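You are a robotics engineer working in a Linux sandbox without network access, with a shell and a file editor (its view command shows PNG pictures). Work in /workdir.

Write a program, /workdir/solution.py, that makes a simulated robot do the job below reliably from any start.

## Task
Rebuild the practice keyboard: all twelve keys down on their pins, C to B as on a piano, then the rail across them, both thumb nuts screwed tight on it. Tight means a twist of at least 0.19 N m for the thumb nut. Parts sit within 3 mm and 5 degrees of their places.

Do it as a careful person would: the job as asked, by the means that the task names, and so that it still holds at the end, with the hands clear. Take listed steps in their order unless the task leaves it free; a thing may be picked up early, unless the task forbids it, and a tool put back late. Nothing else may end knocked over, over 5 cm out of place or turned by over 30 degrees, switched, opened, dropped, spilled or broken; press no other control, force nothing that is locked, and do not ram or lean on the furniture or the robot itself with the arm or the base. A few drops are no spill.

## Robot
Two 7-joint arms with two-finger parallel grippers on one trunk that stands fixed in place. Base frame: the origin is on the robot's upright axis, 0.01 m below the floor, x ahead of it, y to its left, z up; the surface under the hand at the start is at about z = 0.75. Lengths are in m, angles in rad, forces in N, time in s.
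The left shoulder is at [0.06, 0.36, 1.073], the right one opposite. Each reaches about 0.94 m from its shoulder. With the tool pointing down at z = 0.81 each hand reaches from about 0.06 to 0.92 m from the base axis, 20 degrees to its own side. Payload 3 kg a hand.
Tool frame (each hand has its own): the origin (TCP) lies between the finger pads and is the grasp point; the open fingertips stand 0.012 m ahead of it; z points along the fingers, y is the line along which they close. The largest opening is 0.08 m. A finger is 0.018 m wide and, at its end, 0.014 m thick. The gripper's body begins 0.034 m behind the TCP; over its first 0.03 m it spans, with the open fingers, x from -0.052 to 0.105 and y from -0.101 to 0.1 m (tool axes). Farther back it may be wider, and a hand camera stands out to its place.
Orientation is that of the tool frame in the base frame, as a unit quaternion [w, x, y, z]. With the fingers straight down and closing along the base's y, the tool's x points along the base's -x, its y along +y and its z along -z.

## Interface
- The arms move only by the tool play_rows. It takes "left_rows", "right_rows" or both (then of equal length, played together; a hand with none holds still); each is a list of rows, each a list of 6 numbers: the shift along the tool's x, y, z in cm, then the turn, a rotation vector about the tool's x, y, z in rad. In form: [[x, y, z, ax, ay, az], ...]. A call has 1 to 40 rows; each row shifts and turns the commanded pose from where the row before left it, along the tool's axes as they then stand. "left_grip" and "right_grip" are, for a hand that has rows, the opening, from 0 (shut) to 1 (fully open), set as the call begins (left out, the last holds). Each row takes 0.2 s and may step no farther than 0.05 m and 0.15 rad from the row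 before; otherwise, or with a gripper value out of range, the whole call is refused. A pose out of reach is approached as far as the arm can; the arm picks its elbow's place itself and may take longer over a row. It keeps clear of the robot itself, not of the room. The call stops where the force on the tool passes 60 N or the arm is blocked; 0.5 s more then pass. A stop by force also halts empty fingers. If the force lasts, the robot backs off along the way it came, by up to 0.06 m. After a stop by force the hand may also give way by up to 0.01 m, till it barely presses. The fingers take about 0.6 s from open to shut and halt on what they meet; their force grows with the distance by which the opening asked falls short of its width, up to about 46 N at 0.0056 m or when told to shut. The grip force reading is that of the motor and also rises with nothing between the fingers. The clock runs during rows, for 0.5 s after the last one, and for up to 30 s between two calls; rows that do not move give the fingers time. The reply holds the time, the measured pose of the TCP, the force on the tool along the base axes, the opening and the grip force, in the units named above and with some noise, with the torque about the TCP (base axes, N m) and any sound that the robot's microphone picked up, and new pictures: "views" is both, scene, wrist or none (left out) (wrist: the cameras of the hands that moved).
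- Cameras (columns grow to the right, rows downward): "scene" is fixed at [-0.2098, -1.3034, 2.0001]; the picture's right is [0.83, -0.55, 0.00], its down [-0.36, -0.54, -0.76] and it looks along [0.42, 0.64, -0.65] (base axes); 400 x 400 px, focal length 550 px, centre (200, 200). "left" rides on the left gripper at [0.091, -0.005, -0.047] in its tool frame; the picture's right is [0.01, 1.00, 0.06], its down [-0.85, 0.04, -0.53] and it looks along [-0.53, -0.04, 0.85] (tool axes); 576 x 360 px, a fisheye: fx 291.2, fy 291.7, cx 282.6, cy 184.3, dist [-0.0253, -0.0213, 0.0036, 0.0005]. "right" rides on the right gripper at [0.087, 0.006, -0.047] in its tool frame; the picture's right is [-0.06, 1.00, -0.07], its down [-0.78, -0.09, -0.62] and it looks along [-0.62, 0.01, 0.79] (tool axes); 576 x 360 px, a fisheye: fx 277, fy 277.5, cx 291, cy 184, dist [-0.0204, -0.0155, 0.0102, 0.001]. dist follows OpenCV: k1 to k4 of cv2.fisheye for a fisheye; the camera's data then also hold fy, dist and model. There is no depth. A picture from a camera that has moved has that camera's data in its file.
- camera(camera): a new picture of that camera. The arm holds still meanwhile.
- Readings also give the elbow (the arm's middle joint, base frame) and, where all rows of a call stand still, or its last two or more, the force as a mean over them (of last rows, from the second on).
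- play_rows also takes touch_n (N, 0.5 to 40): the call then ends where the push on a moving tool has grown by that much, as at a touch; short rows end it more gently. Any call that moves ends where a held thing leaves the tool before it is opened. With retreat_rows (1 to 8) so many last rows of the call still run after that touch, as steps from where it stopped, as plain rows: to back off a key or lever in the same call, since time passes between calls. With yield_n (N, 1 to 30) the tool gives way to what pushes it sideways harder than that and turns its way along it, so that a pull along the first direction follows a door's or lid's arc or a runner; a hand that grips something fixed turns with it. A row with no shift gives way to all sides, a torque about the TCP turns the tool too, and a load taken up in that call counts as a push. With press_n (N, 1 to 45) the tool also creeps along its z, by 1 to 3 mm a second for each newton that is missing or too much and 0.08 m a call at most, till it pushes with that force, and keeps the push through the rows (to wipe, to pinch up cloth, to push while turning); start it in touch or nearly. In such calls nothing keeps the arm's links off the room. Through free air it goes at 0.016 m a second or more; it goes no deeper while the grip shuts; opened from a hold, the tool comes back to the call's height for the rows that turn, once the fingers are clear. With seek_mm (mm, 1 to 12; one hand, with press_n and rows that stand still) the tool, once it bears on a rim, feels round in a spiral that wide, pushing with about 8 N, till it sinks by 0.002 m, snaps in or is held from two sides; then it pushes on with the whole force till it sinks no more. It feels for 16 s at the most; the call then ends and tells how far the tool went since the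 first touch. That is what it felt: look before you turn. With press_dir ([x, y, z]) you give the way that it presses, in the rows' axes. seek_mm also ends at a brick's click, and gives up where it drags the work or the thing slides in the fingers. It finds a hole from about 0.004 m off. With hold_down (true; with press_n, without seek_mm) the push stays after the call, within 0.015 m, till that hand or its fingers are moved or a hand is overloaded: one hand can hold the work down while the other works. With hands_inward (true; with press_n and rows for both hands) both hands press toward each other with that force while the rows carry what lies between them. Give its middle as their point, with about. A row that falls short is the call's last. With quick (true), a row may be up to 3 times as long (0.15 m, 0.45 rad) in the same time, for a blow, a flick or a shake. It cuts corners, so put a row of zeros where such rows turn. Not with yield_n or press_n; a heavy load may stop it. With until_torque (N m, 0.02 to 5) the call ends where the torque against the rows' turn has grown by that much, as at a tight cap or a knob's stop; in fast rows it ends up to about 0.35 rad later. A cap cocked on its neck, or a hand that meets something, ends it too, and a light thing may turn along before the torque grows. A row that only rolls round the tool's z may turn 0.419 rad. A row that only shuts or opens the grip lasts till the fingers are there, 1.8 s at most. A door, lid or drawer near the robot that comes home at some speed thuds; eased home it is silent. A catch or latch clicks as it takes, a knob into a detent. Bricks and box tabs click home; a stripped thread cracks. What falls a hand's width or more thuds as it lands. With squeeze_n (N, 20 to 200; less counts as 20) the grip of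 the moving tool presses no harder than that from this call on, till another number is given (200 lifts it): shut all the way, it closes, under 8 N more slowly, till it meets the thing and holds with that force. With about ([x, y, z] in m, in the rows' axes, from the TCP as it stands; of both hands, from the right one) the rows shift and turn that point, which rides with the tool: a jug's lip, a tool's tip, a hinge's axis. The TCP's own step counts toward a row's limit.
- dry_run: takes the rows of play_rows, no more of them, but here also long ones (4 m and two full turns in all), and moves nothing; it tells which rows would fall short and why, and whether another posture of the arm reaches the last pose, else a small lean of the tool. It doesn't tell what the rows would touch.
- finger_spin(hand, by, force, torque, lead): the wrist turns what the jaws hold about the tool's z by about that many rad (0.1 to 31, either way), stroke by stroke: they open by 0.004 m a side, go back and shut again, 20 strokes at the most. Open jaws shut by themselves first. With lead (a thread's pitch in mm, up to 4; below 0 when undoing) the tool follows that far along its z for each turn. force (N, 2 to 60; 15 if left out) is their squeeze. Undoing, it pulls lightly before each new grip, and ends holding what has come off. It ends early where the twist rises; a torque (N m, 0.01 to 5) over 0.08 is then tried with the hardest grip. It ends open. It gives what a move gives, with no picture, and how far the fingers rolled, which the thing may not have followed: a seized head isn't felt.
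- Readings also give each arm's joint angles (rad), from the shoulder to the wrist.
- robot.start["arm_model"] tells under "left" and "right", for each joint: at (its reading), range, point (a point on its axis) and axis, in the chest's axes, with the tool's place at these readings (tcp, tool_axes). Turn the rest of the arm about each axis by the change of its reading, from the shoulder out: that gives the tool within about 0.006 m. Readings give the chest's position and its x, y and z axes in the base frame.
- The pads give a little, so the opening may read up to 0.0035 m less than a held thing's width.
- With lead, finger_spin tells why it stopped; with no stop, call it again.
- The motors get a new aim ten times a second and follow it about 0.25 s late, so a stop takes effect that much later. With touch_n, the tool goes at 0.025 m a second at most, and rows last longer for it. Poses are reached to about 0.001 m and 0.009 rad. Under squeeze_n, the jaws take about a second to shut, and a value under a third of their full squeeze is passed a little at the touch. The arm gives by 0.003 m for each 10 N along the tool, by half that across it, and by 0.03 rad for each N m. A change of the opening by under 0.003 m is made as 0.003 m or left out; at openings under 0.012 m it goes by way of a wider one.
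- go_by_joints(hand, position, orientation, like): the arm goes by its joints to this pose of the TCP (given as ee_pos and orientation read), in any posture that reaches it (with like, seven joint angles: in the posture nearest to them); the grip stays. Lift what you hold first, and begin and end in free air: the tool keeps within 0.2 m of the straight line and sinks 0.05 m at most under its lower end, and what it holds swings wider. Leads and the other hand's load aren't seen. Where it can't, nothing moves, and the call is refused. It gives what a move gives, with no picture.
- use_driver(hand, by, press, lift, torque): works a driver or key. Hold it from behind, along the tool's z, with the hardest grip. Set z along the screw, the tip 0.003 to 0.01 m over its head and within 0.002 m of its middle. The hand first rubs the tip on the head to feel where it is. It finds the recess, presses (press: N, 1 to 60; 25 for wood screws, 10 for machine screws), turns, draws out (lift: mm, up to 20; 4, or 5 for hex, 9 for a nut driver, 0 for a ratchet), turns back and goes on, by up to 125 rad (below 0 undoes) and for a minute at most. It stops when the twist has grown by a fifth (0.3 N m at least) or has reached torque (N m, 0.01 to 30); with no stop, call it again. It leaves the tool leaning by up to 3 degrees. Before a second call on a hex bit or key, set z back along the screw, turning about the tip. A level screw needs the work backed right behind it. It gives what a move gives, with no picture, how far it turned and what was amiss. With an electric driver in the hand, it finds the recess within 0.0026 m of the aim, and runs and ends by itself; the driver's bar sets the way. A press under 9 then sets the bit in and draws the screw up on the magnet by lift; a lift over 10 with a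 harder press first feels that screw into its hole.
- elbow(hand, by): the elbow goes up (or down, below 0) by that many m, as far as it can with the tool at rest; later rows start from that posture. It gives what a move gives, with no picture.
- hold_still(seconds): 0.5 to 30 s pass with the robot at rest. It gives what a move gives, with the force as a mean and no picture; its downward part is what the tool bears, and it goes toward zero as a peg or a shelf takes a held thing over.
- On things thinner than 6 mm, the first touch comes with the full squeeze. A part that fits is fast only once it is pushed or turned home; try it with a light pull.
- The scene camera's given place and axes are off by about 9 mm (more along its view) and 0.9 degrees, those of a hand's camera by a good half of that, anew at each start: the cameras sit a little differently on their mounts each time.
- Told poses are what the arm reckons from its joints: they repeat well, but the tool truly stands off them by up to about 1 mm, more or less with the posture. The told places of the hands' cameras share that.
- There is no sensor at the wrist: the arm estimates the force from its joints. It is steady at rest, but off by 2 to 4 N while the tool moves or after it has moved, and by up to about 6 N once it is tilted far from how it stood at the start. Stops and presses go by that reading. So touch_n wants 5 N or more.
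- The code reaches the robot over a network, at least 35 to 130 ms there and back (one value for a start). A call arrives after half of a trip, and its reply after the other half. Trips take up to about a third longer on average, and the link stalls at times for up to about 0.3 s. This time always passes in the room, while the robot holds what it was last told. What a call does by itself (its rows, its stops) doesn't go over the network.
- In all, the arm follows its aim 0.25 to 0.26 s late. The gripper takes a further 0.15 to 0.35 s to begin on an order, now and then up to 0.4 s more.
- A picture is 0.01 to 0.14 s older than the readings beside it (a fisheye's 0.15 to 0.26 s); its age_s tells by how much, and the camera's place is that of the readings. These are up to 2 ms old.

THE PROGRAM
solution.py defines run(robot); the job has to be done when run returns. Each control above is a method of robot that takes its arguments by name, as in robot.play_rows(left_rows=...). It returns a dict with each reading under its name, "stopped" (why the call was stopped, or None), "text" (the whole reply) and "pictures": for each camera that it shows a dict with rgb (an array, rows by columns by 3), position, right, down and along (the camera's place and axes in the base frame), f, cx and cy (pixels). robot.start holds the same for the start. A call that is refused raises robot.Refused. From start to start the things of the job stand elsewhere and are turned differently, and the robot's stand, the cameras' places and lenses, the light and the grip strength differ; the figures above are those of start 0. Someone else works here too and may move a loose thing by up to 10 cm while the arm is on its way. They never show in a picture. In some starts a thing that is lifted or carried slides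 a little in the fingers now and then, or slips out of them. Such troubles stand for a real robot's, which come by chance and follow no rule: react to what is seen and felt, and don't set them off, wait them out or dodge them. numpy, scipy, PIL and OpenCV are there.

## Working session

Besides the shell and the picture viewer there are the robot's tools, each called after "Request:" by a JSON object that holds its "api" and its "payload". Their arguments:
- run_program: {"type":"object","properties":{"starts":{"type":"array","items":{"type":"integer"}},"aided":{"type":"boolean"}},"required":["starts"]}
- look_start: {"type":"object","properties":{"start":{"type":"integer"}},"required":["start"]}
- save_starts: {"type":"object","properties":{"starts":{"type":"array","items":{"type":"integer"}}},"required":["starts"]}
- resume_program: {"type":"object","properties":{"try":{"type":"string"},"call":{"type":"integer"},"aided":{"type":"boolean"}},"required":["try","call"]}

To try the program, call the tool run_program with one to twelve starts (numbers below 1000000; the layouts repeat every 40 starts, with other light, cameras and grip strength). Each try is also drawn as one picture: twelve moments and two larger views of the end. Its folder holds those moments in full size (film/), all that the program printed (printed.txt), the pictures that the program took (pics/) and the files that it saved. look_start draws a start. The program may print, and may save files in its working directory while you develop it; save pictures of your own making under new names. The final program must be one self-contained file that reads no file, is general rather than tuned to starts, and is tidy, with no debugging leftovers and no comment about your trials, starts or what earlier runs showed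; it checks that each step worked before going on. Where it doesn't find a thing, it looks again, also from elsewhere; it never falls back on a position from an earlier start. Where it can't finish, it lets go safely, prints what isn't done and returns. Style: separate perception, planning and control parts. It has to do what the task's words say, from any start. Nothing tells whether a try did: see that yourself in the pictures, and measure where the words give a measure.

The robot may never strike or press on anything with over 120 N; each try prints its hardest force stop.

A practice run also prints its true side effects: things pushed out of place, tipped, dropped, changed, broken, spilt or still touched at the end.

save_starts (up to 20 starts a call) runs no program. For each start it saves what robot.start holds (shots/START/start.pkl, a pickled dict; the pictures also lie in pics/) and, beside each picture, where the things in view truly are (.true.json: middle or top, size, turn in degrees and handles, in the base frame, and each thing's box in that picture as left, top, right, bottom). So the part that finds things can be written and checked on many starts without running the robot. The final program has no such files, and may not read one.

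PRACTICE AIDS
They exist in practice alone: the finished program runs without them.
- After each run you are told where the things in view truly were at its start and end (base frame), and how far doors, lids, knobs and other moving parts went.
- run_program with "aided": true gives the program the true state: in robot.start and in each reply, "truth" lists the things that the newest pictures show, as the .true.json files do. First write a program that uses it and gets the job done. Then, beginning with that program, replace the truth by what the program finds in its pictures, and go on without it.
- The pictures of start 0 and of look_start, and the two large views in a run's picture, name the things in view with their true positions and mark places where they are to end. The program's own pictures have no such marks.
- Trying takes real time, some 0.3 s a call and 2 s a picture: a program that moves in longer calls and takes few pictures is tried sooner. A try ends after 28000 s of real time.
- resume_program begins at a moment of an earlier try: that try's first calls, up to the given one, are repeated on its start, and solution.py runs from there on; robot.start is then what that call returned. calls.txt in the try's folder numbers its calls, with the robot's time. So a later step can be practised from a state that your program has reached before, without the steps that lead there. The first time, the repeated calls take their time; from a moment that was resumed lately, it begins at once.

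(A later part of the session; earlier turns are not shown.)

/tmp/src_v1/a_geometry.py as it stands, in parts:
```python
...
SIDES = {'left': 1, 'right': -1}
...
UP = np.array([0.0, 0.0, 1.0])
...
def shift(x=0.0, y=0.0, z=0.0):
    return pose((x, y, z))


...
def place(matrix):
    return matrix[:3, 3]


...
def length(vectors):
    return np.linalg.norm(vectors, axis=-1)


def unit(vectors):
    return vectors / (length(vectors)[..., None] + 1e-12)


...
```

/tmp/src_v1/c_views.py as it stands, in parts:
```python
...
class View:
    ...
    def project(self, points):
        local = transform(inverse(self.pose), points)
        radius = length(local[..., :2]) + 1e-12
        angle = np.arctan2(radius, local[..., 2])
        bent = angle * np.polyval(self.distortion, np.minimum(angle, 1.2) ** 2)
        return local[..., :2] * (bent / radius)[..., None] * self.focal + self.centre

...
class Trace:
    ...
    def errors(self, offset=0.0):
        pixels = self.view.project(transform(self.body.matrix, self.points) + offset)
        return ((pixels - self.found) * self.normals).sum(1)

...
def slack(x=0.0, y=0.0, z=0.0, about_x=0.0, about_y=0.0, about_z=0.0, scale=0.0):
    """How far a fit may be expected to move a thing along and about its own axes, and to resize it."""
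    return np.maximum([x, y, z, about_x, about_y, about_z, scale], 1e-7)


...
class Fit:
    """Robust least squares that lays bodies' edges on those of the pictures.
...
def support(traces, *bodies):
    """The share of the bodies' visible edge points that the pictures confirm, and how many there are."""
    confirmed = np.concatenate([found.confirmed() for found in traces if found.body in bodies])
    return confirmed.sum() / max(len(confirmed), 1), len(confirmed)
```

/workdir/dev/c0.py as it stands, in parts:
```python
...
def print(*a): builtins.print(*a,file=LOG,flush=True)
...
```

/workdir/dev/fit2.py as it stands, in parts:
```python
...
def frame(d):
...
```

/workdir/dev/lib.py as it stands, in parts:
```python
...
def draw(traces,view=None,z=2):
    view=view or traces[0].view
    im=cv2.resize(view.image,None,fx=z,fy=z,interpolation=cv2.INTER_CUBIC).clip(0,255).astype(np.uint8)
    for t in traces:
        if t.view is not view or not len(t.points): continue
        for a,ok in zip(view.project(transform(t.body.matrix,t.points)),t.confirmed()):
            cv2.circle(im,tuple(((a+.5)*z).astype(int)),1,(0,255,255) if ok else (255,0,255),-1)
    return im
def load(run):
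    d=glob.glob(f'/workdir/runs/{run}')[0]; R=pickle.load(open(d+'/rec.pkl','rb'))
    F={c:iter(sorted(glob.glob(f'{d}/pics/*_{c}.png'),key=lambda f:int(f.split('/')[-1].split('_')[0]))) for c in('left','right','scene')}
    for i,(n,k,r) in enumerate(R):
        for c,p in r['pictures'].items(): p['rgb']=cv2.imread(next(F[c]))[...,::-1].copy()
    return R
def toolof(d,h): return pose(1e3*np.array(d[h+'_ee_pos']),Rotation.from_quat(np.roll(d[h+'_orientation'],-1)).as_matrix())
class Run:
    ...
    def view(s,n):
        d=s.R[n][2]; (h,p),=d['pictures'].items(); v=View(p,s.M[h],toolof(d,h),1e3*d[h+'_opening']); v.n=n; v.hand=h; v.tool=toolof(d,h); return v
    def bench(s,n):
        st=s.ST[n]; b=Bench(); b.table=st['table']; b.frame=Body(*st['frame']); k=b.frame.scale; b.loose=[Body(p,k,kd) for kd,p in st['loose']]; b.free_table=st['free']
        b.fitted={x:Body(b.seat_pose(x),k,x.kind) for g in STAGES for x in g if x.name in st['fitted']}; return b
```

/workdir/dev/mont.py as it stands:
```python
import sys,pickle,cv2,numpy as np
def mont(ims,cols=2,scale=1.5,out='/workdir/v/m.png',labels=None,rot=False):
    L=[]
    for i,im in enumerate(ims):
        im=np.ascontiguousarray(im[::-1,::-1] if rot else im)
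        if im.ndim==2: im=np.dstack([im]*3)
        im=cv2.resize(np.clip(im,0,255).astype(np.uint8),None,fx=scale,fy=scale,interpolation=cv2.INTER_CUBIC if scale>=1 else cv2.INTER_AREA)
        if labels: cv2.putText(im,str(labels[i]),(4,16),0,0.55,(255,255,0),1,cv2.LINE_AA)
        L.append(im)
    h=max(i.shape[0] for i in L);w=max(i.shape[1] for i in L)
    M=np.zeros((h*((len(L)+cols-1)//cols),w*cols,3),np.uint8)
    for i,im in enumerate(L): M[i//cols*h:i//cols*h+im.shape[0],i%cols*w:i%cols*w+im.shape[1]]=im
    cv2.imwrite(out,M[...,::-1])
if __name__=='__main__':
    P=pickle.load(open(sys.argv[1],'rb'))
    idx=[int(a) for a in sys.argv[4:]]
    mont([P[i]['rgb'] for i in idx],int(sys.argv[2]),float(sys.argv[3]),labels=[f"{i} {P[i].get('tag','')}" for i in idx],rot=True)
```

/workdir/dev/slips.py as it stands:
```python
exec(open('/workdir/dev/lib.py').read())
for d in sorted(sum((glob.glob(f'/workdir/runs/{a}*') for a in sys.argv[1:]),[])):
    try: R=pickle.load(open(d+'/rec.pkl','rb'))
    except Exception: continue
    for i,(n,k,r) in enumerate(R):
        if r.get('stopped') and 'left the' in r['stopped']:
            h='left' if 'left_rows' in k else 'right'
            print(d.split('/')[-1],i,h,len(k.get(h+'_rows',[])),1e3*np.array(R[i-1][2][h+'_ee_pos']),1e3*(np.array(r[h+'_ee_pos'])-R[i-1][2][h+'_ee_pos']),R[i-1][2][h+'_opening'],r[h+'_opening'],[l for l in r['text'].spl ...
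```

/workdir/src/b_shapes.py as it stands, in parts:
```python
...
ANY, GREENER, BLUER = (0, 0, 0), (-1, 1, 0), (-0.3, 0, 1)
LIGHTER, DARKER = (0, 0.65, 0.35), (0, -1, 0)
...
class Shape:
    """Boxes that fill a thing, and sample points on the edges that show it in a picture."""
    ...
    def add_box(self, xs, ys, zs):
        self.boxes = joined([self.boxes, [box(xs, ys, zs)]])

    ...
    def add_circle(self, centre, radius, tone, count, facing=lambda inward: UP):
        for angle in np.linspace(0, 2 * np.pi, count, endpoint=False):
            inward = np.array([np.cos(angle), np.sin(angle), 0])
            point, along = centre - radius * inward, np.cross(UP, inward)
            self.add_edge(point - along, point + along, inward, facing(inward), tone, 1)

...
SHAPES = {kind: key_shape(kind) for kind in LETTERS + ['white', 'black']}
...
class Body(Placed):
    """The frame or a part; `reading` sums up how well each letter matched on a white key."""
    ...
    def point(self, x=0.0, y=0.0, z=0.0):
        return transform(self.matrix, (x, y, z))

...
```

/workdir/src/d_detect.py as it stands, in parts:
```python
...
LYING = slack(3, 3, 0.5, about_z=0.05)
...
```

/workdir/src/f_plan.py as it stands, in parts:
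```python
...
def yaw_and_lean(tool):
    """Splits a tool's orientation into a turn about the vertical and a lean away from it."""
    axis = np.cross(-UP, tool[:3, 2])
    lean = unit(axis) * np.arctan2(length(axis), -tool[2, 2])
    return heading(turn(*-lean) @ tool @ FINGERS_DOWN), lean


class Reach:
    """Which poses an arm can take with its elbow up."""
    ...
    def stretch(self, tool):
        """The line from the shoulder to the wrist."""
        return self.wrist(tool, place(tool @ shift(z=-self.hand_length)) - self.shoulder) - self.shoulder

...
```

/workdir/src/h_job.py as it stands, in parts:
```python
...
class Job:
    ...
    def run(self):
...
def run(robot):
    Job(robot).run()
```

View /workdir/v/m.png

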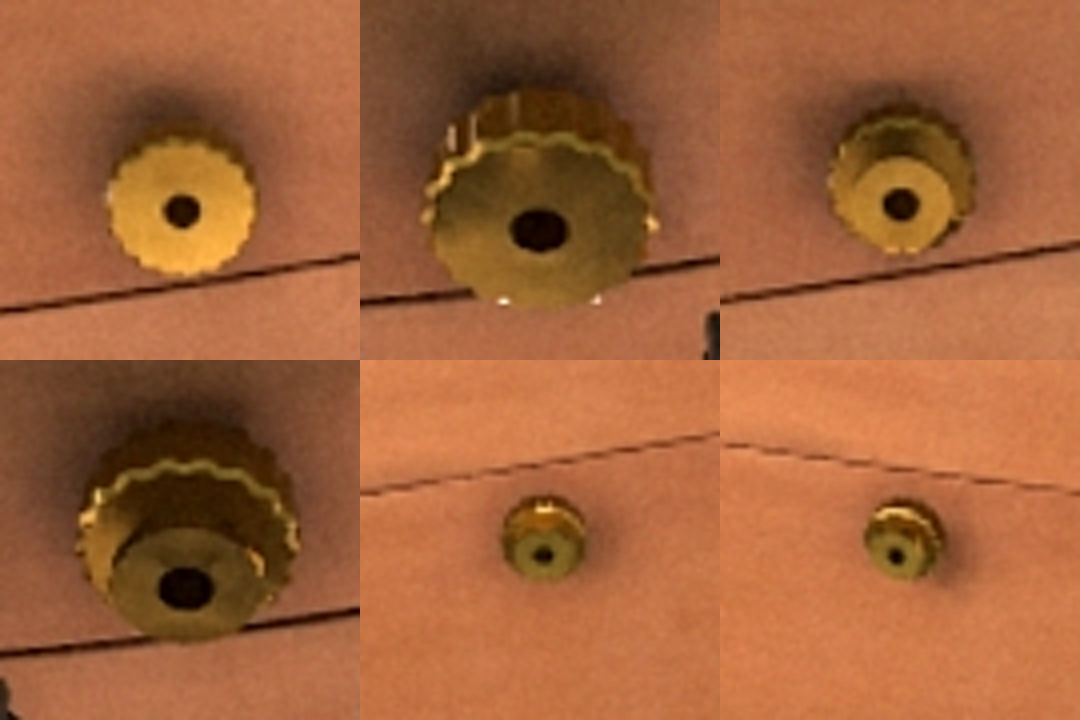

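```bash
cd /workdir && cat src/c_views.py src/d_detect.py
```

```text
# ======================================================================================
# Perception: pictures, and fitting shapes to their edges
# ======================================================================================

class View:
    """A picture of a hand's fisheye camera. `mount` corrects the told camera pose for all pictures
    of that hand, `wobble` for this one alone."""

    def __init__(self, picture, mount, tool, opening):
        self.image = np.asarray(picture['rgb'], np.float32)
        self.focal = np.array([picture['f'], picture['fy']])
        self.centre = np.array([picture['cx'], picture['cy']])
        self.distortion = np.append(np.array(picture['dist'])[::-1], 1.0)
        axes = np.column_stack([picture['right'], picture['down'], picture['along']])
        self.told = pose(1000 * np.array(picture['position']), Rotation.from_matrix(axes).as_matrix())
        self.mount, self.wobble = mount, Placed()
        self.fingers = grown(tool @ gripper_boxes(opening + 3)[:6], 1.5 + opening / 30)

    @property
    def pose(self):
        return self.told @ self.mount.pose @ self.wobble.pose

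    @property
    def eye(self):
        return place(self.pose)

    def project(self, points):
        local = transform(inverse(self.pose), points)
        radius = length(local[..., :2]) + 1e-12
        angle = np.arctan2(radius, local[..., 2])
        bent = angle * np.polyval(self.distortion, np.minimum(angle, 1.2) ** 2)
        return local[..., :2] * (bent / radius)[..., None] * self.focal + self.centre

    def frames(self, pixels, border=3):
        inside = (pixels > border) & (pixels < np.array(self.image.shape[1::-1]) - 1 - border)
        return inside.all(-1) & (length((pixels - self.centre) / self.focal) < 0.92)

    def shows(self, points, blockers=()):
        return self.frames(self.project(points)) & ~hidden(self.eye, points, joined([self.fingers, *blockers]))

    def colours(self, pixels):
        pixels = pixels.astype(np.float32)
        return cv2.remap(self.image, pixels[..., 0], pixels[..., 1], cv2.INTER_CUBIC,
                         borderMode=cv2.BORDER_REPLICATE)

    def flattened(self, plane, xs, ys):
        """The picture as it lies on a plane: its colours, their places, and where it is valid."""
        grid = np.stack(np.broadcast_arrays(xs[None], ys[:, None], 0.0), -1)
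        points = transform(plane, grid)
        pixels = self.project(points)
        return self.colours(pixels), points, self.frames(pixels)

    def from_above(self, z, step):
        """The picture as it lies on the level plane at this height, around the camera."""
        span = 1.1 * (self.eye[2] - z)
        steps = np.arange(-span, span, step)
        return self.flattened(shift(*self.eye[:2], z), steps, steps)


@dataclass
class Trace:
    """A body's edge points that a view should show, and the edges that were found beside them."""
    view: View
    body: Body
    points: np.ndarray
    found: np.ndarray
    normals: np.ndarray
    weights: np.ndarray

    def errors(self, offset=0.0):
        pixels = self.view.project(transform(self.body.matrix, self.points) + offset)
        return ((pixels - self.found) * self.normals).sum(1)

    def confirmed(self):
        return (self.weights > 0) & (abs(self.errors()) < 1.3)


def outline(view, body, blockers):
    """A body's visible edge points, with their directions, inward directions and tones."""
    edges, radii = body.shape.edges, body.shape.radii
    points = transform(body.matrix, edges[:, 0])
    along, inward, facing = (edges[:, k] @ body.pose[:3, :3].T for k in (1, 2, 3))
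    sight = unit(view.eye - points)
    bulge = unit(np.cross(along, sight)) * radii[:, None] * body.scale
    points, inward = points + bulge, np.where(radii[:, None] == 0, inward, -unit(bulge))
    seen = np.where(radii == 0, (sight * facing).sum(1) > 0.25, abs((sight * along).sum(1)) < 0.85)
    seen &= view.frames(view.project(points), 5)
    if seen.any():
        seen[seen] = view.shows(points[seen], [blockers])
    return points[seen], along[seen], inward[seen], edges[seen, 4]


def trace(view, body, blockers, reach):
    """Searches up to `reach` millimetres across each visible edge of a body for that edge."""
    points, along, inward, tones = outline(view, body, blockers)
    pixels = view.project(points)
    if len(points) == 0:
        return Trace(view, body, points, pixels, pixels, np.zeros(0))
    tangents = unit(view.project(points + 0.1 * along) - pixels)
    normals = tangents[:, ::-1] * (1, -1)
    normals *= np.sign(((view.project(points + 0.1 * inward) - pixels) * normals).sum(1))[:, None]
    limits = np.clip(reach * view.focal[0] / length(points - view.eye), 2, 30)[:, None]
    across = np.arange(-limits.max() - 1.5, limits.max() + 1.6, 0.5)
    lines = pixels[:, None] + across[:, None] * normals[:, None]
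    profiles = np.mean([view.colours(lines + step * tangents[:, None]) for step in (-1.5, -0.5, 0.5, 1.5)], 0)
    slopes = 2 * gaussian_filter1d(profiles, 1.0, axis=1, order=1)
    response = np.where(tones.any(1)[:, None], (slopes * tones[:, None]).sum(2), length(slopes) / 1.7)
    before, here, after = response[:, :-2], response[:, 1:-1], response[:, 2:]
    distance = abs(across[1:-1]) / limits
    merit = ((here >= before) & (here > after) & (distance <= 1)) * here * np.exp(-distance ** 2)
    best = np.arange(len(points)), merit.argmax(1)
    refinement = 0.25 * (before - after)[best] / np.minimum((before - 2 * here + after)[best], -1e-6)
    found = pixels + (across[1:-1][best[1]] + np.clip(refinement, -0.5, 0.5))[:, None] * normals
    weights = (merit[best] > 2.5) * np.clip(here[best] / 10, 0, 1)
    return Trace(view, body, transform(inverse(body.matrix), points), found, normals, weights)


def slack(x=0.0, y=0.0, z=0.0, about_x=0.0, about_y=0.0, about_z=0.0, scale=0.0):
    """How far a fit may be expected to move a thing along and about its own axes, and to resize it."""
    return np.maximum([x, y, z, about_x, about_y, about_z, scale], 1e-7)


def even_slack(distance, angle):
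    return slack(*[distance] * 3, *[angle] * 3)


class Fit:
    """Robust least squares that lays bodies' edges on those of the pictures.

    `slacks` holds what may be adjusted; `carriers` tells which body rides on which."""

    def __init__(self, views, bodies, slacks, others=(), carriers=None):
        self.views, self.bodies, self.others = views, bodies, others
        self.carriers = carriers or {}
        self.columns = {thing: np.arange(7) + 7 * k for k, thing in enumerate(slacks)}
        self.slacks = np.concatenate(list(slacks.values()))
        self.moved = np.zeros(len(self.slacks))

    def run(self, *reaches):
        for reach in reaches:
            blockers = grown(joined(body.boxes for body in [*self.bodies, *self.others]), -0.4)
            traces = [trace(view, body, blockers, reach) for view in self.views for body in self.bodies]
            for tolerance in (1.5 * reach, 0.7 * reach):
                self._apply(self._solve(traces, max(tolerance, 0.8)))
        return traces

    def _derivatives(self, found, errors):
        """For each adjustable thing, how the errors of a trace change with its pose and size."""
        body, view = found.body, found.view
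        points = transform(body.matrix, found.points)
        slopes = np.stack([(found.errors(0.01 * axis) - errors) / 0.01 for axis in np.eye(3)], 1)
        carrier = self.carriers.get(body)
        for thing, origin, sign in ((body, body, 1), (carrier, carrier, 1),
                                    (view.mount, view, -1), (view.wobble, view, -1)):
            if thing in self.columns:
                axes, levers = origin.pose[:3, :3], points - place(origin.pose)
                yield self.columns[thing], sign * np.column_stack(
                    [slopes @ axes, np.cross(levers, slopes) @ axes, (slopes * levers).sum(1)])

    def _solve(self, traces, tolerance):
        normal, gradient = np.eye(len(self.moved)), self.moved / self.slacks
        for found in traces:
            errors = found.errors()
            blocks = list(self._derivatives(found, errors)) if len(errors) else []
            if blocks:
                columns = np.concatenate([block[0] for block in blocks])
                jacobian = np.hstack([block[1] for block in blocks]) * self.slacks[columns]
                weights = (found.weights / (1 + (errors / tolerance) ** 2) / (0.7 * tolerance)) ** 2
                normal[np.ix_(columns, columns)] += jacobian.T @ (jacobian * weights[:, None])
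                gradient[columns] += jacobian.T @ (weights * errors)
        return -np.linalg.solve(normal, gradient) * self.slacks

    def _apply(self, step):
        self.moved += step
        for thing, columns in self.columns.items():
            change = step[columns]
            motion = thing.pose @ shift(*change[:3]) @ turn(*change[3:6]) @ inverse(thing.pose)
            thing.scale *= 1 + change[6]
            for moved in [thing] + [rider for rider, carrier in self.carriers.items() if carrier is thing]:
                moved.pose = motion @ moved.pose


def support(traces, *bodies):
    """The share of the bodies' visible edge points that the pictures confirm, and how many there are."""
    confirmed = np.concatenate([found.confirmed() for found in traces if found.body in bodies])
    return confirmed.sum() / max(len(confirmed), 1), len(confirmed)


# ======================================================================================
# Perception: finding the frame and the loose parts in a picture
# ======================================================================================

def green_patches(view, z):
    """The green rectangles at this height: the middle, the length and the width of each."""
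    step = 2.0
    colours, points, valid = view.from_above(z, step)
    red, green, blue = cv2.GaussianBlur(colours, None, 1.0).transpose(2, 0, 1)
    mask = (valid & (green > 1.2 * red + 5) & (green > 0.95 * blue)).astype(np.uint8)
    mask = cv2.morphologyEx(mask, cv2.MORPH_CLOSE, np.ones((5, 5)))
    patches = []
    for contour in cv2.findContours(mask, cv2.RETR_EXTERNAL, cv2.CHAIN_APPROX_SIMPLE)[0]:
        middle, sides, _ = cv2.minAreaRect(contour)
        if 135 < step * max(sides) < 205 and cv2.contourArea(contour) > 0.6 * sides[0] * sides[1]:
            patches.append((points[0, 0] + step * np.append(middle, 0), step * max(sides), step * min(sides)))
    return patches


def detect_frame(view, table):
    """The rough pose of the empty frame, from its wide felt in front and its narrow one behind."""
    for front, back in itertools.permutations(green_patches(view, table + 25), 2):
        axis = back[0] - front[0]
        if 45 < front[2] < 80 and 14 < back[2] < 40 and abs(length(axis) / FELT_SPAN - 1) < 0.2:
            middle = front[0] - FELT_Y / FELT_SPAN * axis
            felts = Body(shift(*middle[:2], table) @ turn(z=np.arctan2(-axis[0], axis[1])),
                         length(axis) / FELT_SPAN, 'felts')
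            trial = felts.moved_to(felts.pose)
            traces = Fit([view], [trial], {trial: even_slack(10, 0.04)}).run(8, 4, 2)
            if support(traces, trial)[0] > 0.5:
                return felts
    return None


def portrait(view, frame):
    """How the frame, with what is on it, looks from above."""
    return view.flattened(frame.pose @ shift(z=36), np.arange(-100, 101, 2.0), np.arange(-130, 131, 2.0))[0]


def recognise(view, likeness, last_pose):
    """The rough pose of a frame that was moved since its portrait was taken."""
    xs, ys = np.arange(-240, 241, 2.0), np.arange(-270, 271, 2.0)
    matches = []
    for angle in np.arange(-0.72, 0.73, 0.03):
        plane = last_pose @ turn(z=angle)
        scores = cv2.matchTemplate(view.flattened(plane @ shift(z=36), xs, ys)[0], likeness, cv2.TM_CCOEFF_NORMED)
        _, score, _, corner = cv2.minMaxLoc(scores)
        matches.append((score, plane @ shift(*2.0 * np.array(corner) - 140)))
    return max(matches, key=lambda match: match[0])[1]


def dark_spots(shade, inner, outer, contrast):
    """Where a disc is darker than everything on a ring around it; radii in pixels."""
    rim = cv2.GaussianBlur(shade, None, 0.2 * outer)
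    ring = np.min([np.roll(rim, (round(outer * np.sin(angle)), round(outer * np.cos(angle))), (0, 1))
                   for angle in np.arange(12) * np.pi / 6], 0)
    depth = ring - cv2.GaussianBlur(shade, None, 0.5 * inner)
    return (depth > contrast) & (depth == cv2.dilate(depth, np.ones((15, 15))))


def hole_pairs(holes, span):
    """Poses with their origin in one hole and their y axis through another, this far away."""
    apart = length(holes[:, None] - holes[None])
    for first, second in zip(*np.nonzero(abs(apart - span) < 4)):
        axis = holes[second] - holes[first]
        yield shift(*holes[first]) @ turn(z=np.arctan2(-axis[0], axis[1]))


def key_family(view, top, scale):
    """'white' or 'black' where a bare stem and a covered front lie along this pose, else None."""
    def strip(x, start, end):
        colours, _, valid = view.flattened(top, np.array([x * scale]), np.linspace(start, end, 12) * scale)
        return np.log(np.maximum(colours[valid], 0) + 8)

    stem, tail, front = strip(0, 10, 80), strip(0, 98, 110), strip(0, -75, -45)
    beside = np.concatenate([strip(-9, 10, 80), strip(9, 10, 80)])
    if min(len(stem), len(tail), len(front), len(beside)) < 4 or np.ptp(np.append(stem[:, 1], tail[:, 1])) > 0.5:
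        return None
    if np.median(stem[:, 1:]) < np.median(beside[:, 1:]):
        return None
    change = np.median(front, 0) - np.median(stem, 0)
    if change[0] < -0.3:
        return 'black'
    return 'white' if change[2] > 0.08 else None


def guess_parts(view, table, scale):
    """Bodies that would explain the dark holes in a picture."""
    colours, points, valid = view.from_above(table + KEY_TOP * scale, scale)
    valid = cv2.erode(valid.astype(np.uint8), np.ones((15, 15))) > 0
    red, green, blue = np.log(np.maximum(colours, 0) + 8).transpose(2, 0, 1)
    for top in hole_pairs(points[valid & dark_spots(green, 2, 4.5, 0.2)], PIN_SPAN * scale):
        family = key_family(view, top, scale)
        if family:
            yield Body(at_height(top, table), scale, family)
    bores = points[valid & dark_spots(red, 3, 7, 0.2)]
    for top in hole_pairs(bores, 2 * STUD_X * scale):
        if top[0, 0] > 0:
            yield Body(at_height(top, table) @ shift(y=STUD_X * scale) @ turn(z=np.pi / 2), scale, 'rail')
    for middle in np.concatenate([bores, points[valid & dark_spots(blue, 10, 21, 0.15)]]):
        yield Body(shift(*middle[:2], table), scale, 'nut')


def plain_top(view, part):
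    """Tells whether the top of a rail or a nut has one colour, and that of a nut is brassy."""
    if part.kind == 'rail':
        spots = [(x, y, 14) for x in np.linspace(-85, 85, 18) for y in (-5, 5)]
    else:
        spots = [(7.5 * np.cos(angle), 7.5 * np.sin(angle), 16) for angle in np.arange(12) * np.pi / 6]
    spots = transform(part.matrix, spots)
    spots = spots[view.shows(spots)]
    if len(spots) < 10:
        return False
    shades = np.log(np.maximum(view.colours(view.project(spots)[None])[0], 0) + 8)
    red, green, blue = np.median(shades, 0)
    return abs(np.diff(shades[:, 0])).max() < 0.45 and (red > green if part.kind == 'rail' else green > blue)


LYING = slack(3, 3, 0.5, about_z=0.05)


def perched(part):
    """The slack of a part that lies on other things: it may be higher, and slope along its length."""
    return slack(4, 4, 8, 0.01 if part.kind == 'rail' else 0.1, 0.1 if part.kind in ('rail', 'nut') else 0.01, 0.05)


def views_of(views, body):
    """The views that look down on a body steeply enough to judge it."""
    return [view for view in views if unit(view.eye - body.point())[2] > 0.62]


def detect_parts(views, table, lift, scale, known):
    """The upright parts, about `lift` above the table, that the pictures agree on; best first."""
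    found = []
    taken = joined(body.boxes for body in known)
    for view in views:
        for part in guess_parts(view, table + lift, scale):
            freedom = {part: perched(part) if lift else LYING}
            if any(merit > 0.9 and other.kind == part.kind and length(other.point() - part.point()) < 4
                   for merit, other in found):
                continue
            if gap(part.boxes[:1], taken) < -3 - lift or (part.kind in ('rail', 'nut') and not plain_top(view, part)):
                continue
            if support(Fit([view], [part], freedom, known).run(4, 2), part)[0] < 0.7:
                continue
            witnesses = views_of(views, part) or [view]
            reaches = (10, 7, 4, 2, 1) if lift else (4, 2, 1)
            share, count = support(Fit(witnesses, [part], freedom, known).run(*reaches), part)
            if share > 0.7 and count > 0.55 * len(part.shape.edges) and gap(part.boxes[:1], taken) > -5:
                part.pose = part.pose if lift else at_height(part.pose, table)
                found.append((share - 0.1 * len(part.shape.edges) / count, part))
    kept = []
    for merit, part in sorted(found, key=lambda entry: (entry[1].kind == 'nut', -entry[0])):
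        if gap(part.boxes, joined(other.boxes[:1] for other in kept)) > -6:
            kept.append(part)
            part.merit = merit  #dbg
    return kept


def locate_held(view, part):
    """Fits a part that may have slid down in the fingers; tells whether the picture bears that out."""
    freedom = {'rail': slack(2, 0.4, 2, 0.01, 0.02, 0.006),
               'nut': slack(0.7, 0.7, 2, 0.02, 0.02)}.get(part.kind, slack(0.4, 2, 2, 0.02, 0.01, 0.006))
    results = []
    for slide in np.arange(0, 13, 3):
        trial = part.moved_to(shift(z=-slide) @ part.pose)
        results.append((support(Fit([view], [trial], {trial: freedom}).run(3, 1.5, 0.7, 0.5), trial)[0], trial))
    share, best = max(results, key=lambda result: result[0])
    d = inverse(part.pose) @ best.pose  #dbg
    log('  held', np.round([r[0] for r in results], 2), place(d), 1e3 * turn_vector(d))  #dbg
    part.pose = best.pose
    return share > 0.25


def letter_templates():
    ink = np.array([[{'#': 0.9, '+': 0.45}.get(mark, 0.0) for mark in row] for row in GLYPHS.strip().split('\n')])
    glyphs = [np.pad(ink[:, 14 * k:14 * k + 12], 2).astype(np.float32) for k in range(len(LETTERS))]
    return [cv2.GaussianBlur(cv2.resize(glyph, None, fx=2, fy=2), None, 0.8) for glyph in glyphs]


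def read_letter(view, key, blockers):
    """How well each letter matches a white key's head, weighted by how near it is; zeros if unseen."""
    head = key.matrix @ shift(0, LETTER_Y + 0.5, KEY_TOP)
    sight = view.eye - place(head)
    corners = transform(head, [(x, y, 0) for x in (-12, 12) for y in (-10, 10)])
    if unit(sight) @ key.pose[:3, 2] < 0.6 or not view.shows(corners, [blockers]).all():
        return np.zeros(len(LETTERS))
    scores = []
    for offset, template in zip(HEAD_OFFSETS.values(), letter_templates()):
        patch = view.flattened(head, offset + np.arange(-8.75, 9, 0.5), np.arange(10.75, -11, -0.5))[0]
        scores.append(cv2.matchTemplate(-patch.mean(2), template, cv2.TM_CCOEFF_NORMED).max())
    return np.array(scores) * (max(scores) > 0.55) * (250 / max(length(sight), 150)) ** 2
```

```bash
cd /workdir && python dev/slips.py 0 2>&1 | cut -c1-170 | tail -22
```

```text
011_start2 216 left 8 [551.6 275.2 758.9] [ 0.  -0.5 54.5] 0.0115 0.0 []
011_start2 325 left 8 [845.9 274.6 758.9] [ 0.3 -0.5 58.4] 0.0216 0.0 []
011_start7 279 left 8 [679.1 232.8 756.3] [-0.2 -0.2 70.3] 0.0106 0.0 []
019_start33 75 right 8 [706.   29.4 761.6] [-0.1  0.  78.5] 0.0101 0.0 []
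019_start4 72 left 8 [607.7 499.7 760. ] [-0.5  0.2 57.2] 0.0118 0.0 []
020_start125 131 left 8 [399.4 339.8 752. ] [-0.4  0.  64.3] 0.012 0.0 []
020_start131 97 right 8 [ 573.1 -363.5  758.6] [ 0.  -1.2 63.4] 0.0118 0.0 []
020_start131 347 right 23 [485.8  43.6 863.2] [ 32.  -58.9  -0.7] 0.0118 0.0 []
020_start131 475 right 8 [ 825.2 -489.4  759. ] [ -0.3  -0.3 103.8] 0.0264 0.0 []
020_start132 418 right 23 [ 688.2 -241.9  866.6] [-46.3  72.4   0.3] 0.0234 0.0 ['heard: thud']
021_start177 299 right 8 [ 359.9 -172.1  751.4] [-0.1 -0.3 67.7] 0.0107 0.0 []
021_start180 344 left 8 [443.7 365.7 762.7] [ 0.2 -0.1 85.5] 0.022 0.0 []
021_start180 385 left 8 [790.7  94.1 762.7] [ 0.  -0.4 69.7] 0.0264 0.0 []
021_start180 462 right 8 [827.4 -68.2 764.2] [  0.1  -0.4 102.4] 0.0264 0.0 []
021_start190 324 left 8 [549.9 244.  762.7] [-0.3  0.  59.7] 0.0122 0.0 []
```

```bash
cd /workdir && cat > /tmp/a.py <<'EOF'
exec(open('/workdir/dev/lib.py').read())
rows=[]
for f in sorted(glob.glob('runs/02*/rec.pkl')):
    R=pickle.load(open(f,'rb')); rc={h:Reach(R[0][2],h) for h in SIDES}; mx={h:0 for h in SIDES}
    for n,(nm,k,d) in enumerate(R):
        for h in SIDES:
            if h+'_rows' in k:
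                t=toolof(d,h); q=np.array(d[h+'_joint angles']); r=rc[h]; line=r.stretch(t)
                bend=(line@line+r.forearm**2-r.upper_arm**2)/(2*r.forearm*length(line)); dip=np.arccos(min(bend,1))+r.forearm_crook-np.arcsin(unit(line)[2])
                q6=np.arctan2(-t[2,2],t[:3,2]@unit(line*(1,1,0)))-dip
                rows.append([q6,q[5],q[2],length((place(t)-r.shoulder)[:2]),t[2,3],t[2,2]]); mx[h]=max(mx[h],abs(q[2]))
    print(f[5:17],mx,sum(x[0]=='elbow' for x in R),end=' | ')
a=np.array(rows); m=abs(a[:,2])<.3
print('\n',np.percentile(a[m,0]-a[m,1],[0,5,50,95,100]))
for lo in np.arange(-.7,.9,.15):
    m=(a[:,0]>lo)&(a[:,0]<lo+.15)&(abs(a[:,2])<1.45)
    if m.any(): print(round(lo,2),m.sum(),np.percentile(abs(a[m,2]),[50,90,100]),np.percentile(a[m,3],[0,50,100]),(a[m,5]<-.99).mean())
EOF
python /tmp/a.py
```

```text
020_start123 {'left': np.float64(0.852), 'right': np.float64(0.862)} 9 | 020_start124 {'left': np.float64(0.703), 'right': np.float64(0.691)} 3 | 020_start125 {'left': np.float64(0.672), 'right': np.float64(0.813)} 6 | 020_start126 {'left': np.float64(2.716), 'right': np.float64(0.878)} 17 | 020_start128 {'left': np.float64(0.775), 'right': np.float64(0.757)} 7 | 020_start130 {'left': np.float64(0.834), 'right': np.float64(0.796)} 7 | 020_start131 {'left': np.float64(0.892), 'right': np.float64(0.974)} 11 | 020_start132 {'left': np.float64(1.021), 'right': np.float64(0.777)} 23 | 021_start164 {'left': np.float64(0.777), 'right': np.float64(2.62)} 11 | 021_start167 {'left': np.float64(2.274), 'right': np.float64(0.656)} 4 | 021_start175 {'left': np.float64(2.173), 'right': np.float64(0.993)} 11 | 021_start176 {'left': np.float64(0.785), 'right': np.float64(0.846)} 10 | 021_start177 {'left': np.float64(0.976), 'right': np.float64(0.702)} 10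 | 021_start178 {'left': np.float64(0.731), 'right': np.float64(0.918)} 8 | 021_start180 {'left': np.float64(0.855), 'right': np.float64(0.885)} 11 | 021_start190 {'left': np.float64(0.874), 'right': np.float64(1.049)} 11 | 
 [-0.21 -0.02 -0.    0.    0.01]
-0.55 3 [0.82 0.85 0.86] [476.42 476.91 477.66] 0.0
-0.4 2 [1.19 1.2  1.21] [476.42 476.51 476.6 ] 0.0
-0.1 18 [0.02 0.13 0.23] [300.73 351.82 365.3 ] 1.0
0.05 93 [0.1  0.42 0.52] [336.3  394.54 458.99] 1.0
0.2 279 [0.16 0.39 0.85] [336.33 481.55 877.24] 0.8387096774193549
0.35 1003 [0.2  0.45 0.91] [300.35 515.91 875.62] 0.9521435692921236
0.5 1881 [0.21 0.43 1.02] [438.79 584.99 825.1 ] 0.9654439128123339
0.65 1376 [0.25 0.45 1.05] [436.36 655.63 807.68] 0.9593023255813954
0.8 1050 [0.23 0.44 1.02] [485.94 701.13 828.23] 0.9038095238095238
```

```bash
cd /workdir && cat > /tmp/a.py <<'EOF'
exec(open('/workdir/dev/lib.py').read())
for f in ('020_start126','021_start167','021_start175'):
    R=pickle.load(open(f'runs/{f}/rec.pkl','rb')); h='left'; c=0; prev=None
    for n,(nm,k,d) in enumerate(R):
        if h+'_rows' in k or k.get('hand')==h:
            s=f"{f} {n} {nm} {place(toolof(d,h))} {np.r_[yaw_and_lean(toolof(d,h))][:3]} {np.array(d[h+'_joint angles'])}"
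            if abs(d[h+'_joint angles'][2])>1.1:
                c+=1
                if c==1: print(prev)
                if c<3: print(s)
            prev=s
    print(c)
EOF
python /tmp/a.py
```

```text
020_start126 65 elbow [ 349.9  560.1 1039.5] [-0. -0.  0.] [-0.99 -0.62  0.37  2.71  0.25  1.03 -0.81]
020_start126 106 play_rows [420.4 204.8 858.6] [0.19 0.01 0.  ] [-1.13 -0.13  1.61  2.74  0.32  0.42  0.38]
020_start126 107 elbow [420.6 205.1 858.7] [0.19 0.   0.  ] [-1.13 -0.13  1.61  2.74  0.32  0.42  0.37]
74
021_start167 64 play_rows [ 349.5  562.  1039.9] [ 0.   -0.01  0.  ] [-1.09 -0.64  0.46  2.7   0.31  1.06 -0.87]
021_start167 196 play_rows [ 538.2 -130.6  953.1] [-1.5  -0.    0.01] [-1.66 -0.73  2.27  1.59  0.62  1.11 -1.04]
021_start167 197 play_rows [ 539.4 -130.1  952.8] [-1.5  -0.01  0.01] [-1.66 -0.73  2.27  1.59  0.62  1.1  -1.05]
8
021_start175 64 play_rows [492.3 -97.7 881.5] [2.47 0.05 0.07] [-0.05  0.85  1.02  1.78 -0.79  1.09 -2.53]
021_start175 65 play_rows [ 351.6  560.9 1047. ] [-0.   -0.01 -0.01] [-2.63  1.07  2.17  2.63 -0.82  1.39  0.09]
021_start175 66 elbow [ 352.   560.  1047.2] [-0.   -0.01 -0.01] [-2.83  0.87  2.31  2.66 -0.64  1.23 -0.07]
2
```

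```bash
cd /workdir && cat > /tmp/a.py <<'EOF'
exec(open('/workdir/dev/lib.py').read())
r=Run('021_start180'); b=r.bench(515); V=[r.view(n) for n in (472,515,512)]
print(b.frame.scale)
res=[]
for cr,hz,R in itertools.product((7,7.5,8,8.5),(8,9,10,11),(12,12.3)):
    s=Shape(); s.add_box((-6,6),(-6,6),(hz,16)); s.add_circle((0,0,16),3,DARKER,12); s.add_circle((0,0,16),cr,ANY,24); s.add_circle((0,0,hz),R,ANY,30); s.add_circle((0,0,0),R,ANY,24,lambda i:-i)
    SHAPES['t']=s; p=Body(shift(837.5,-127,b.table),b.frame.scale,'t'); tr=Fit(V,[p],{p:LYING}).run(3,1.5,1)
    e=np.concatenate([np.where(t.weights>0,np.minimum(abs(t.errors()),2),2) for t in tr]); res.append((e.mean(),cr,hz,R,support(tr,p)[0],*place(p.pose)))
print(np.array(sorted(res)[:6]))
EOF
python /tmp/a.py
```

```text
1.0406967192609429
[[   0.5     8.5     8.     12.3     0.95  837.15 -127.12  747.29]
 [   0.52    8.5     9.     12.3     0.93  837.26 -127.1   747.28]
 [   0.53    8.5    10.     12.3     0.94  837.27 -127.15  747.37]
 [   0.53    8.5    11.     12.3     0.93  837.22 -127.18  747.25]
 [   0.54    8.5    10.     12.      0.92  837.2  -127.19  747.32]
 [   0.58    8.      8.     12.3     0.9   837.48 -127.14  747.75]]
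```

```bash
cd /workdir && cat > /tmp/a.py <<'EOF'
exec(open('/workdir/dev/lib.py').read())
r=Run('021_start180'); b=r.bench(515); V=[r.view(n) for n in (472,515,466,468,470)]
for name,rad,z,tone,fac in (('hole',3,16,DARKER,lambda i:UP),('collar',8.5,16,ANY,lambda i:UP),('rim',12.3,9,ANY,lambda i:UP)):
    s=Shape(); s.add_box((-6,6),(-6,6),(9,15.9)); s.add_circle((0,0,z),rad,tone,60,fac)
    SHAPES['t']=s; p=Body(shift(837.2,-127.1,b.table),b.frame.scale,'t'); tr=Fit(V,[p],{p:slack(1,1,3,scale=.1)}).run(2,1.5,1)
    print(name,place(p.pose)[:2],(p.point(z=z)[2]-b.table)/b.frame.scale,rad*p.scale/b.frame.scale,support(tr,p))
ims=[]
s=Shape(); s.add_box((-6,6),(-6,6),(9,16)); s.add_circle((0,0,16),3,DARKER,12); s.add_circle((0,0,16),8.5,ANY,24); s.add_circle((0,0,9),12.3,ANY,30); s.add_circle((0,0,0),12.3,ANY,24,lambda i:-i); SHAPES['t']=s
p=Body(shift(837.2,-127.1,b.table),b.frame.scale,'t'); tr=Fit(V,[p],{p:LYING}).run(3,1.5,1)
for v in V[:3]:
    c=((v.project(p.point(z=8)[None])[0])*5).astype(int); im=draw(tr,v,5); ims.append(im[max(c[1]-180,0):c[1]+180,c[0]-180:c[0]+180])
mont(ims,3,1)
EOF
python /tmp/a.py
```

```text
hole [ 836.82 -127.03] 15.780137891277148 2.890898104419558 (np.float64(1.0), 300)
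collar [ 836.86 -127.01] 16.01008040041868 8.63067393692618 (np.float64(0.92), 300)
rim [ 837.59 -127.32] 9.311723880250472 12.401470194335317 (np.float64(0.9358108108108109), 296)
```

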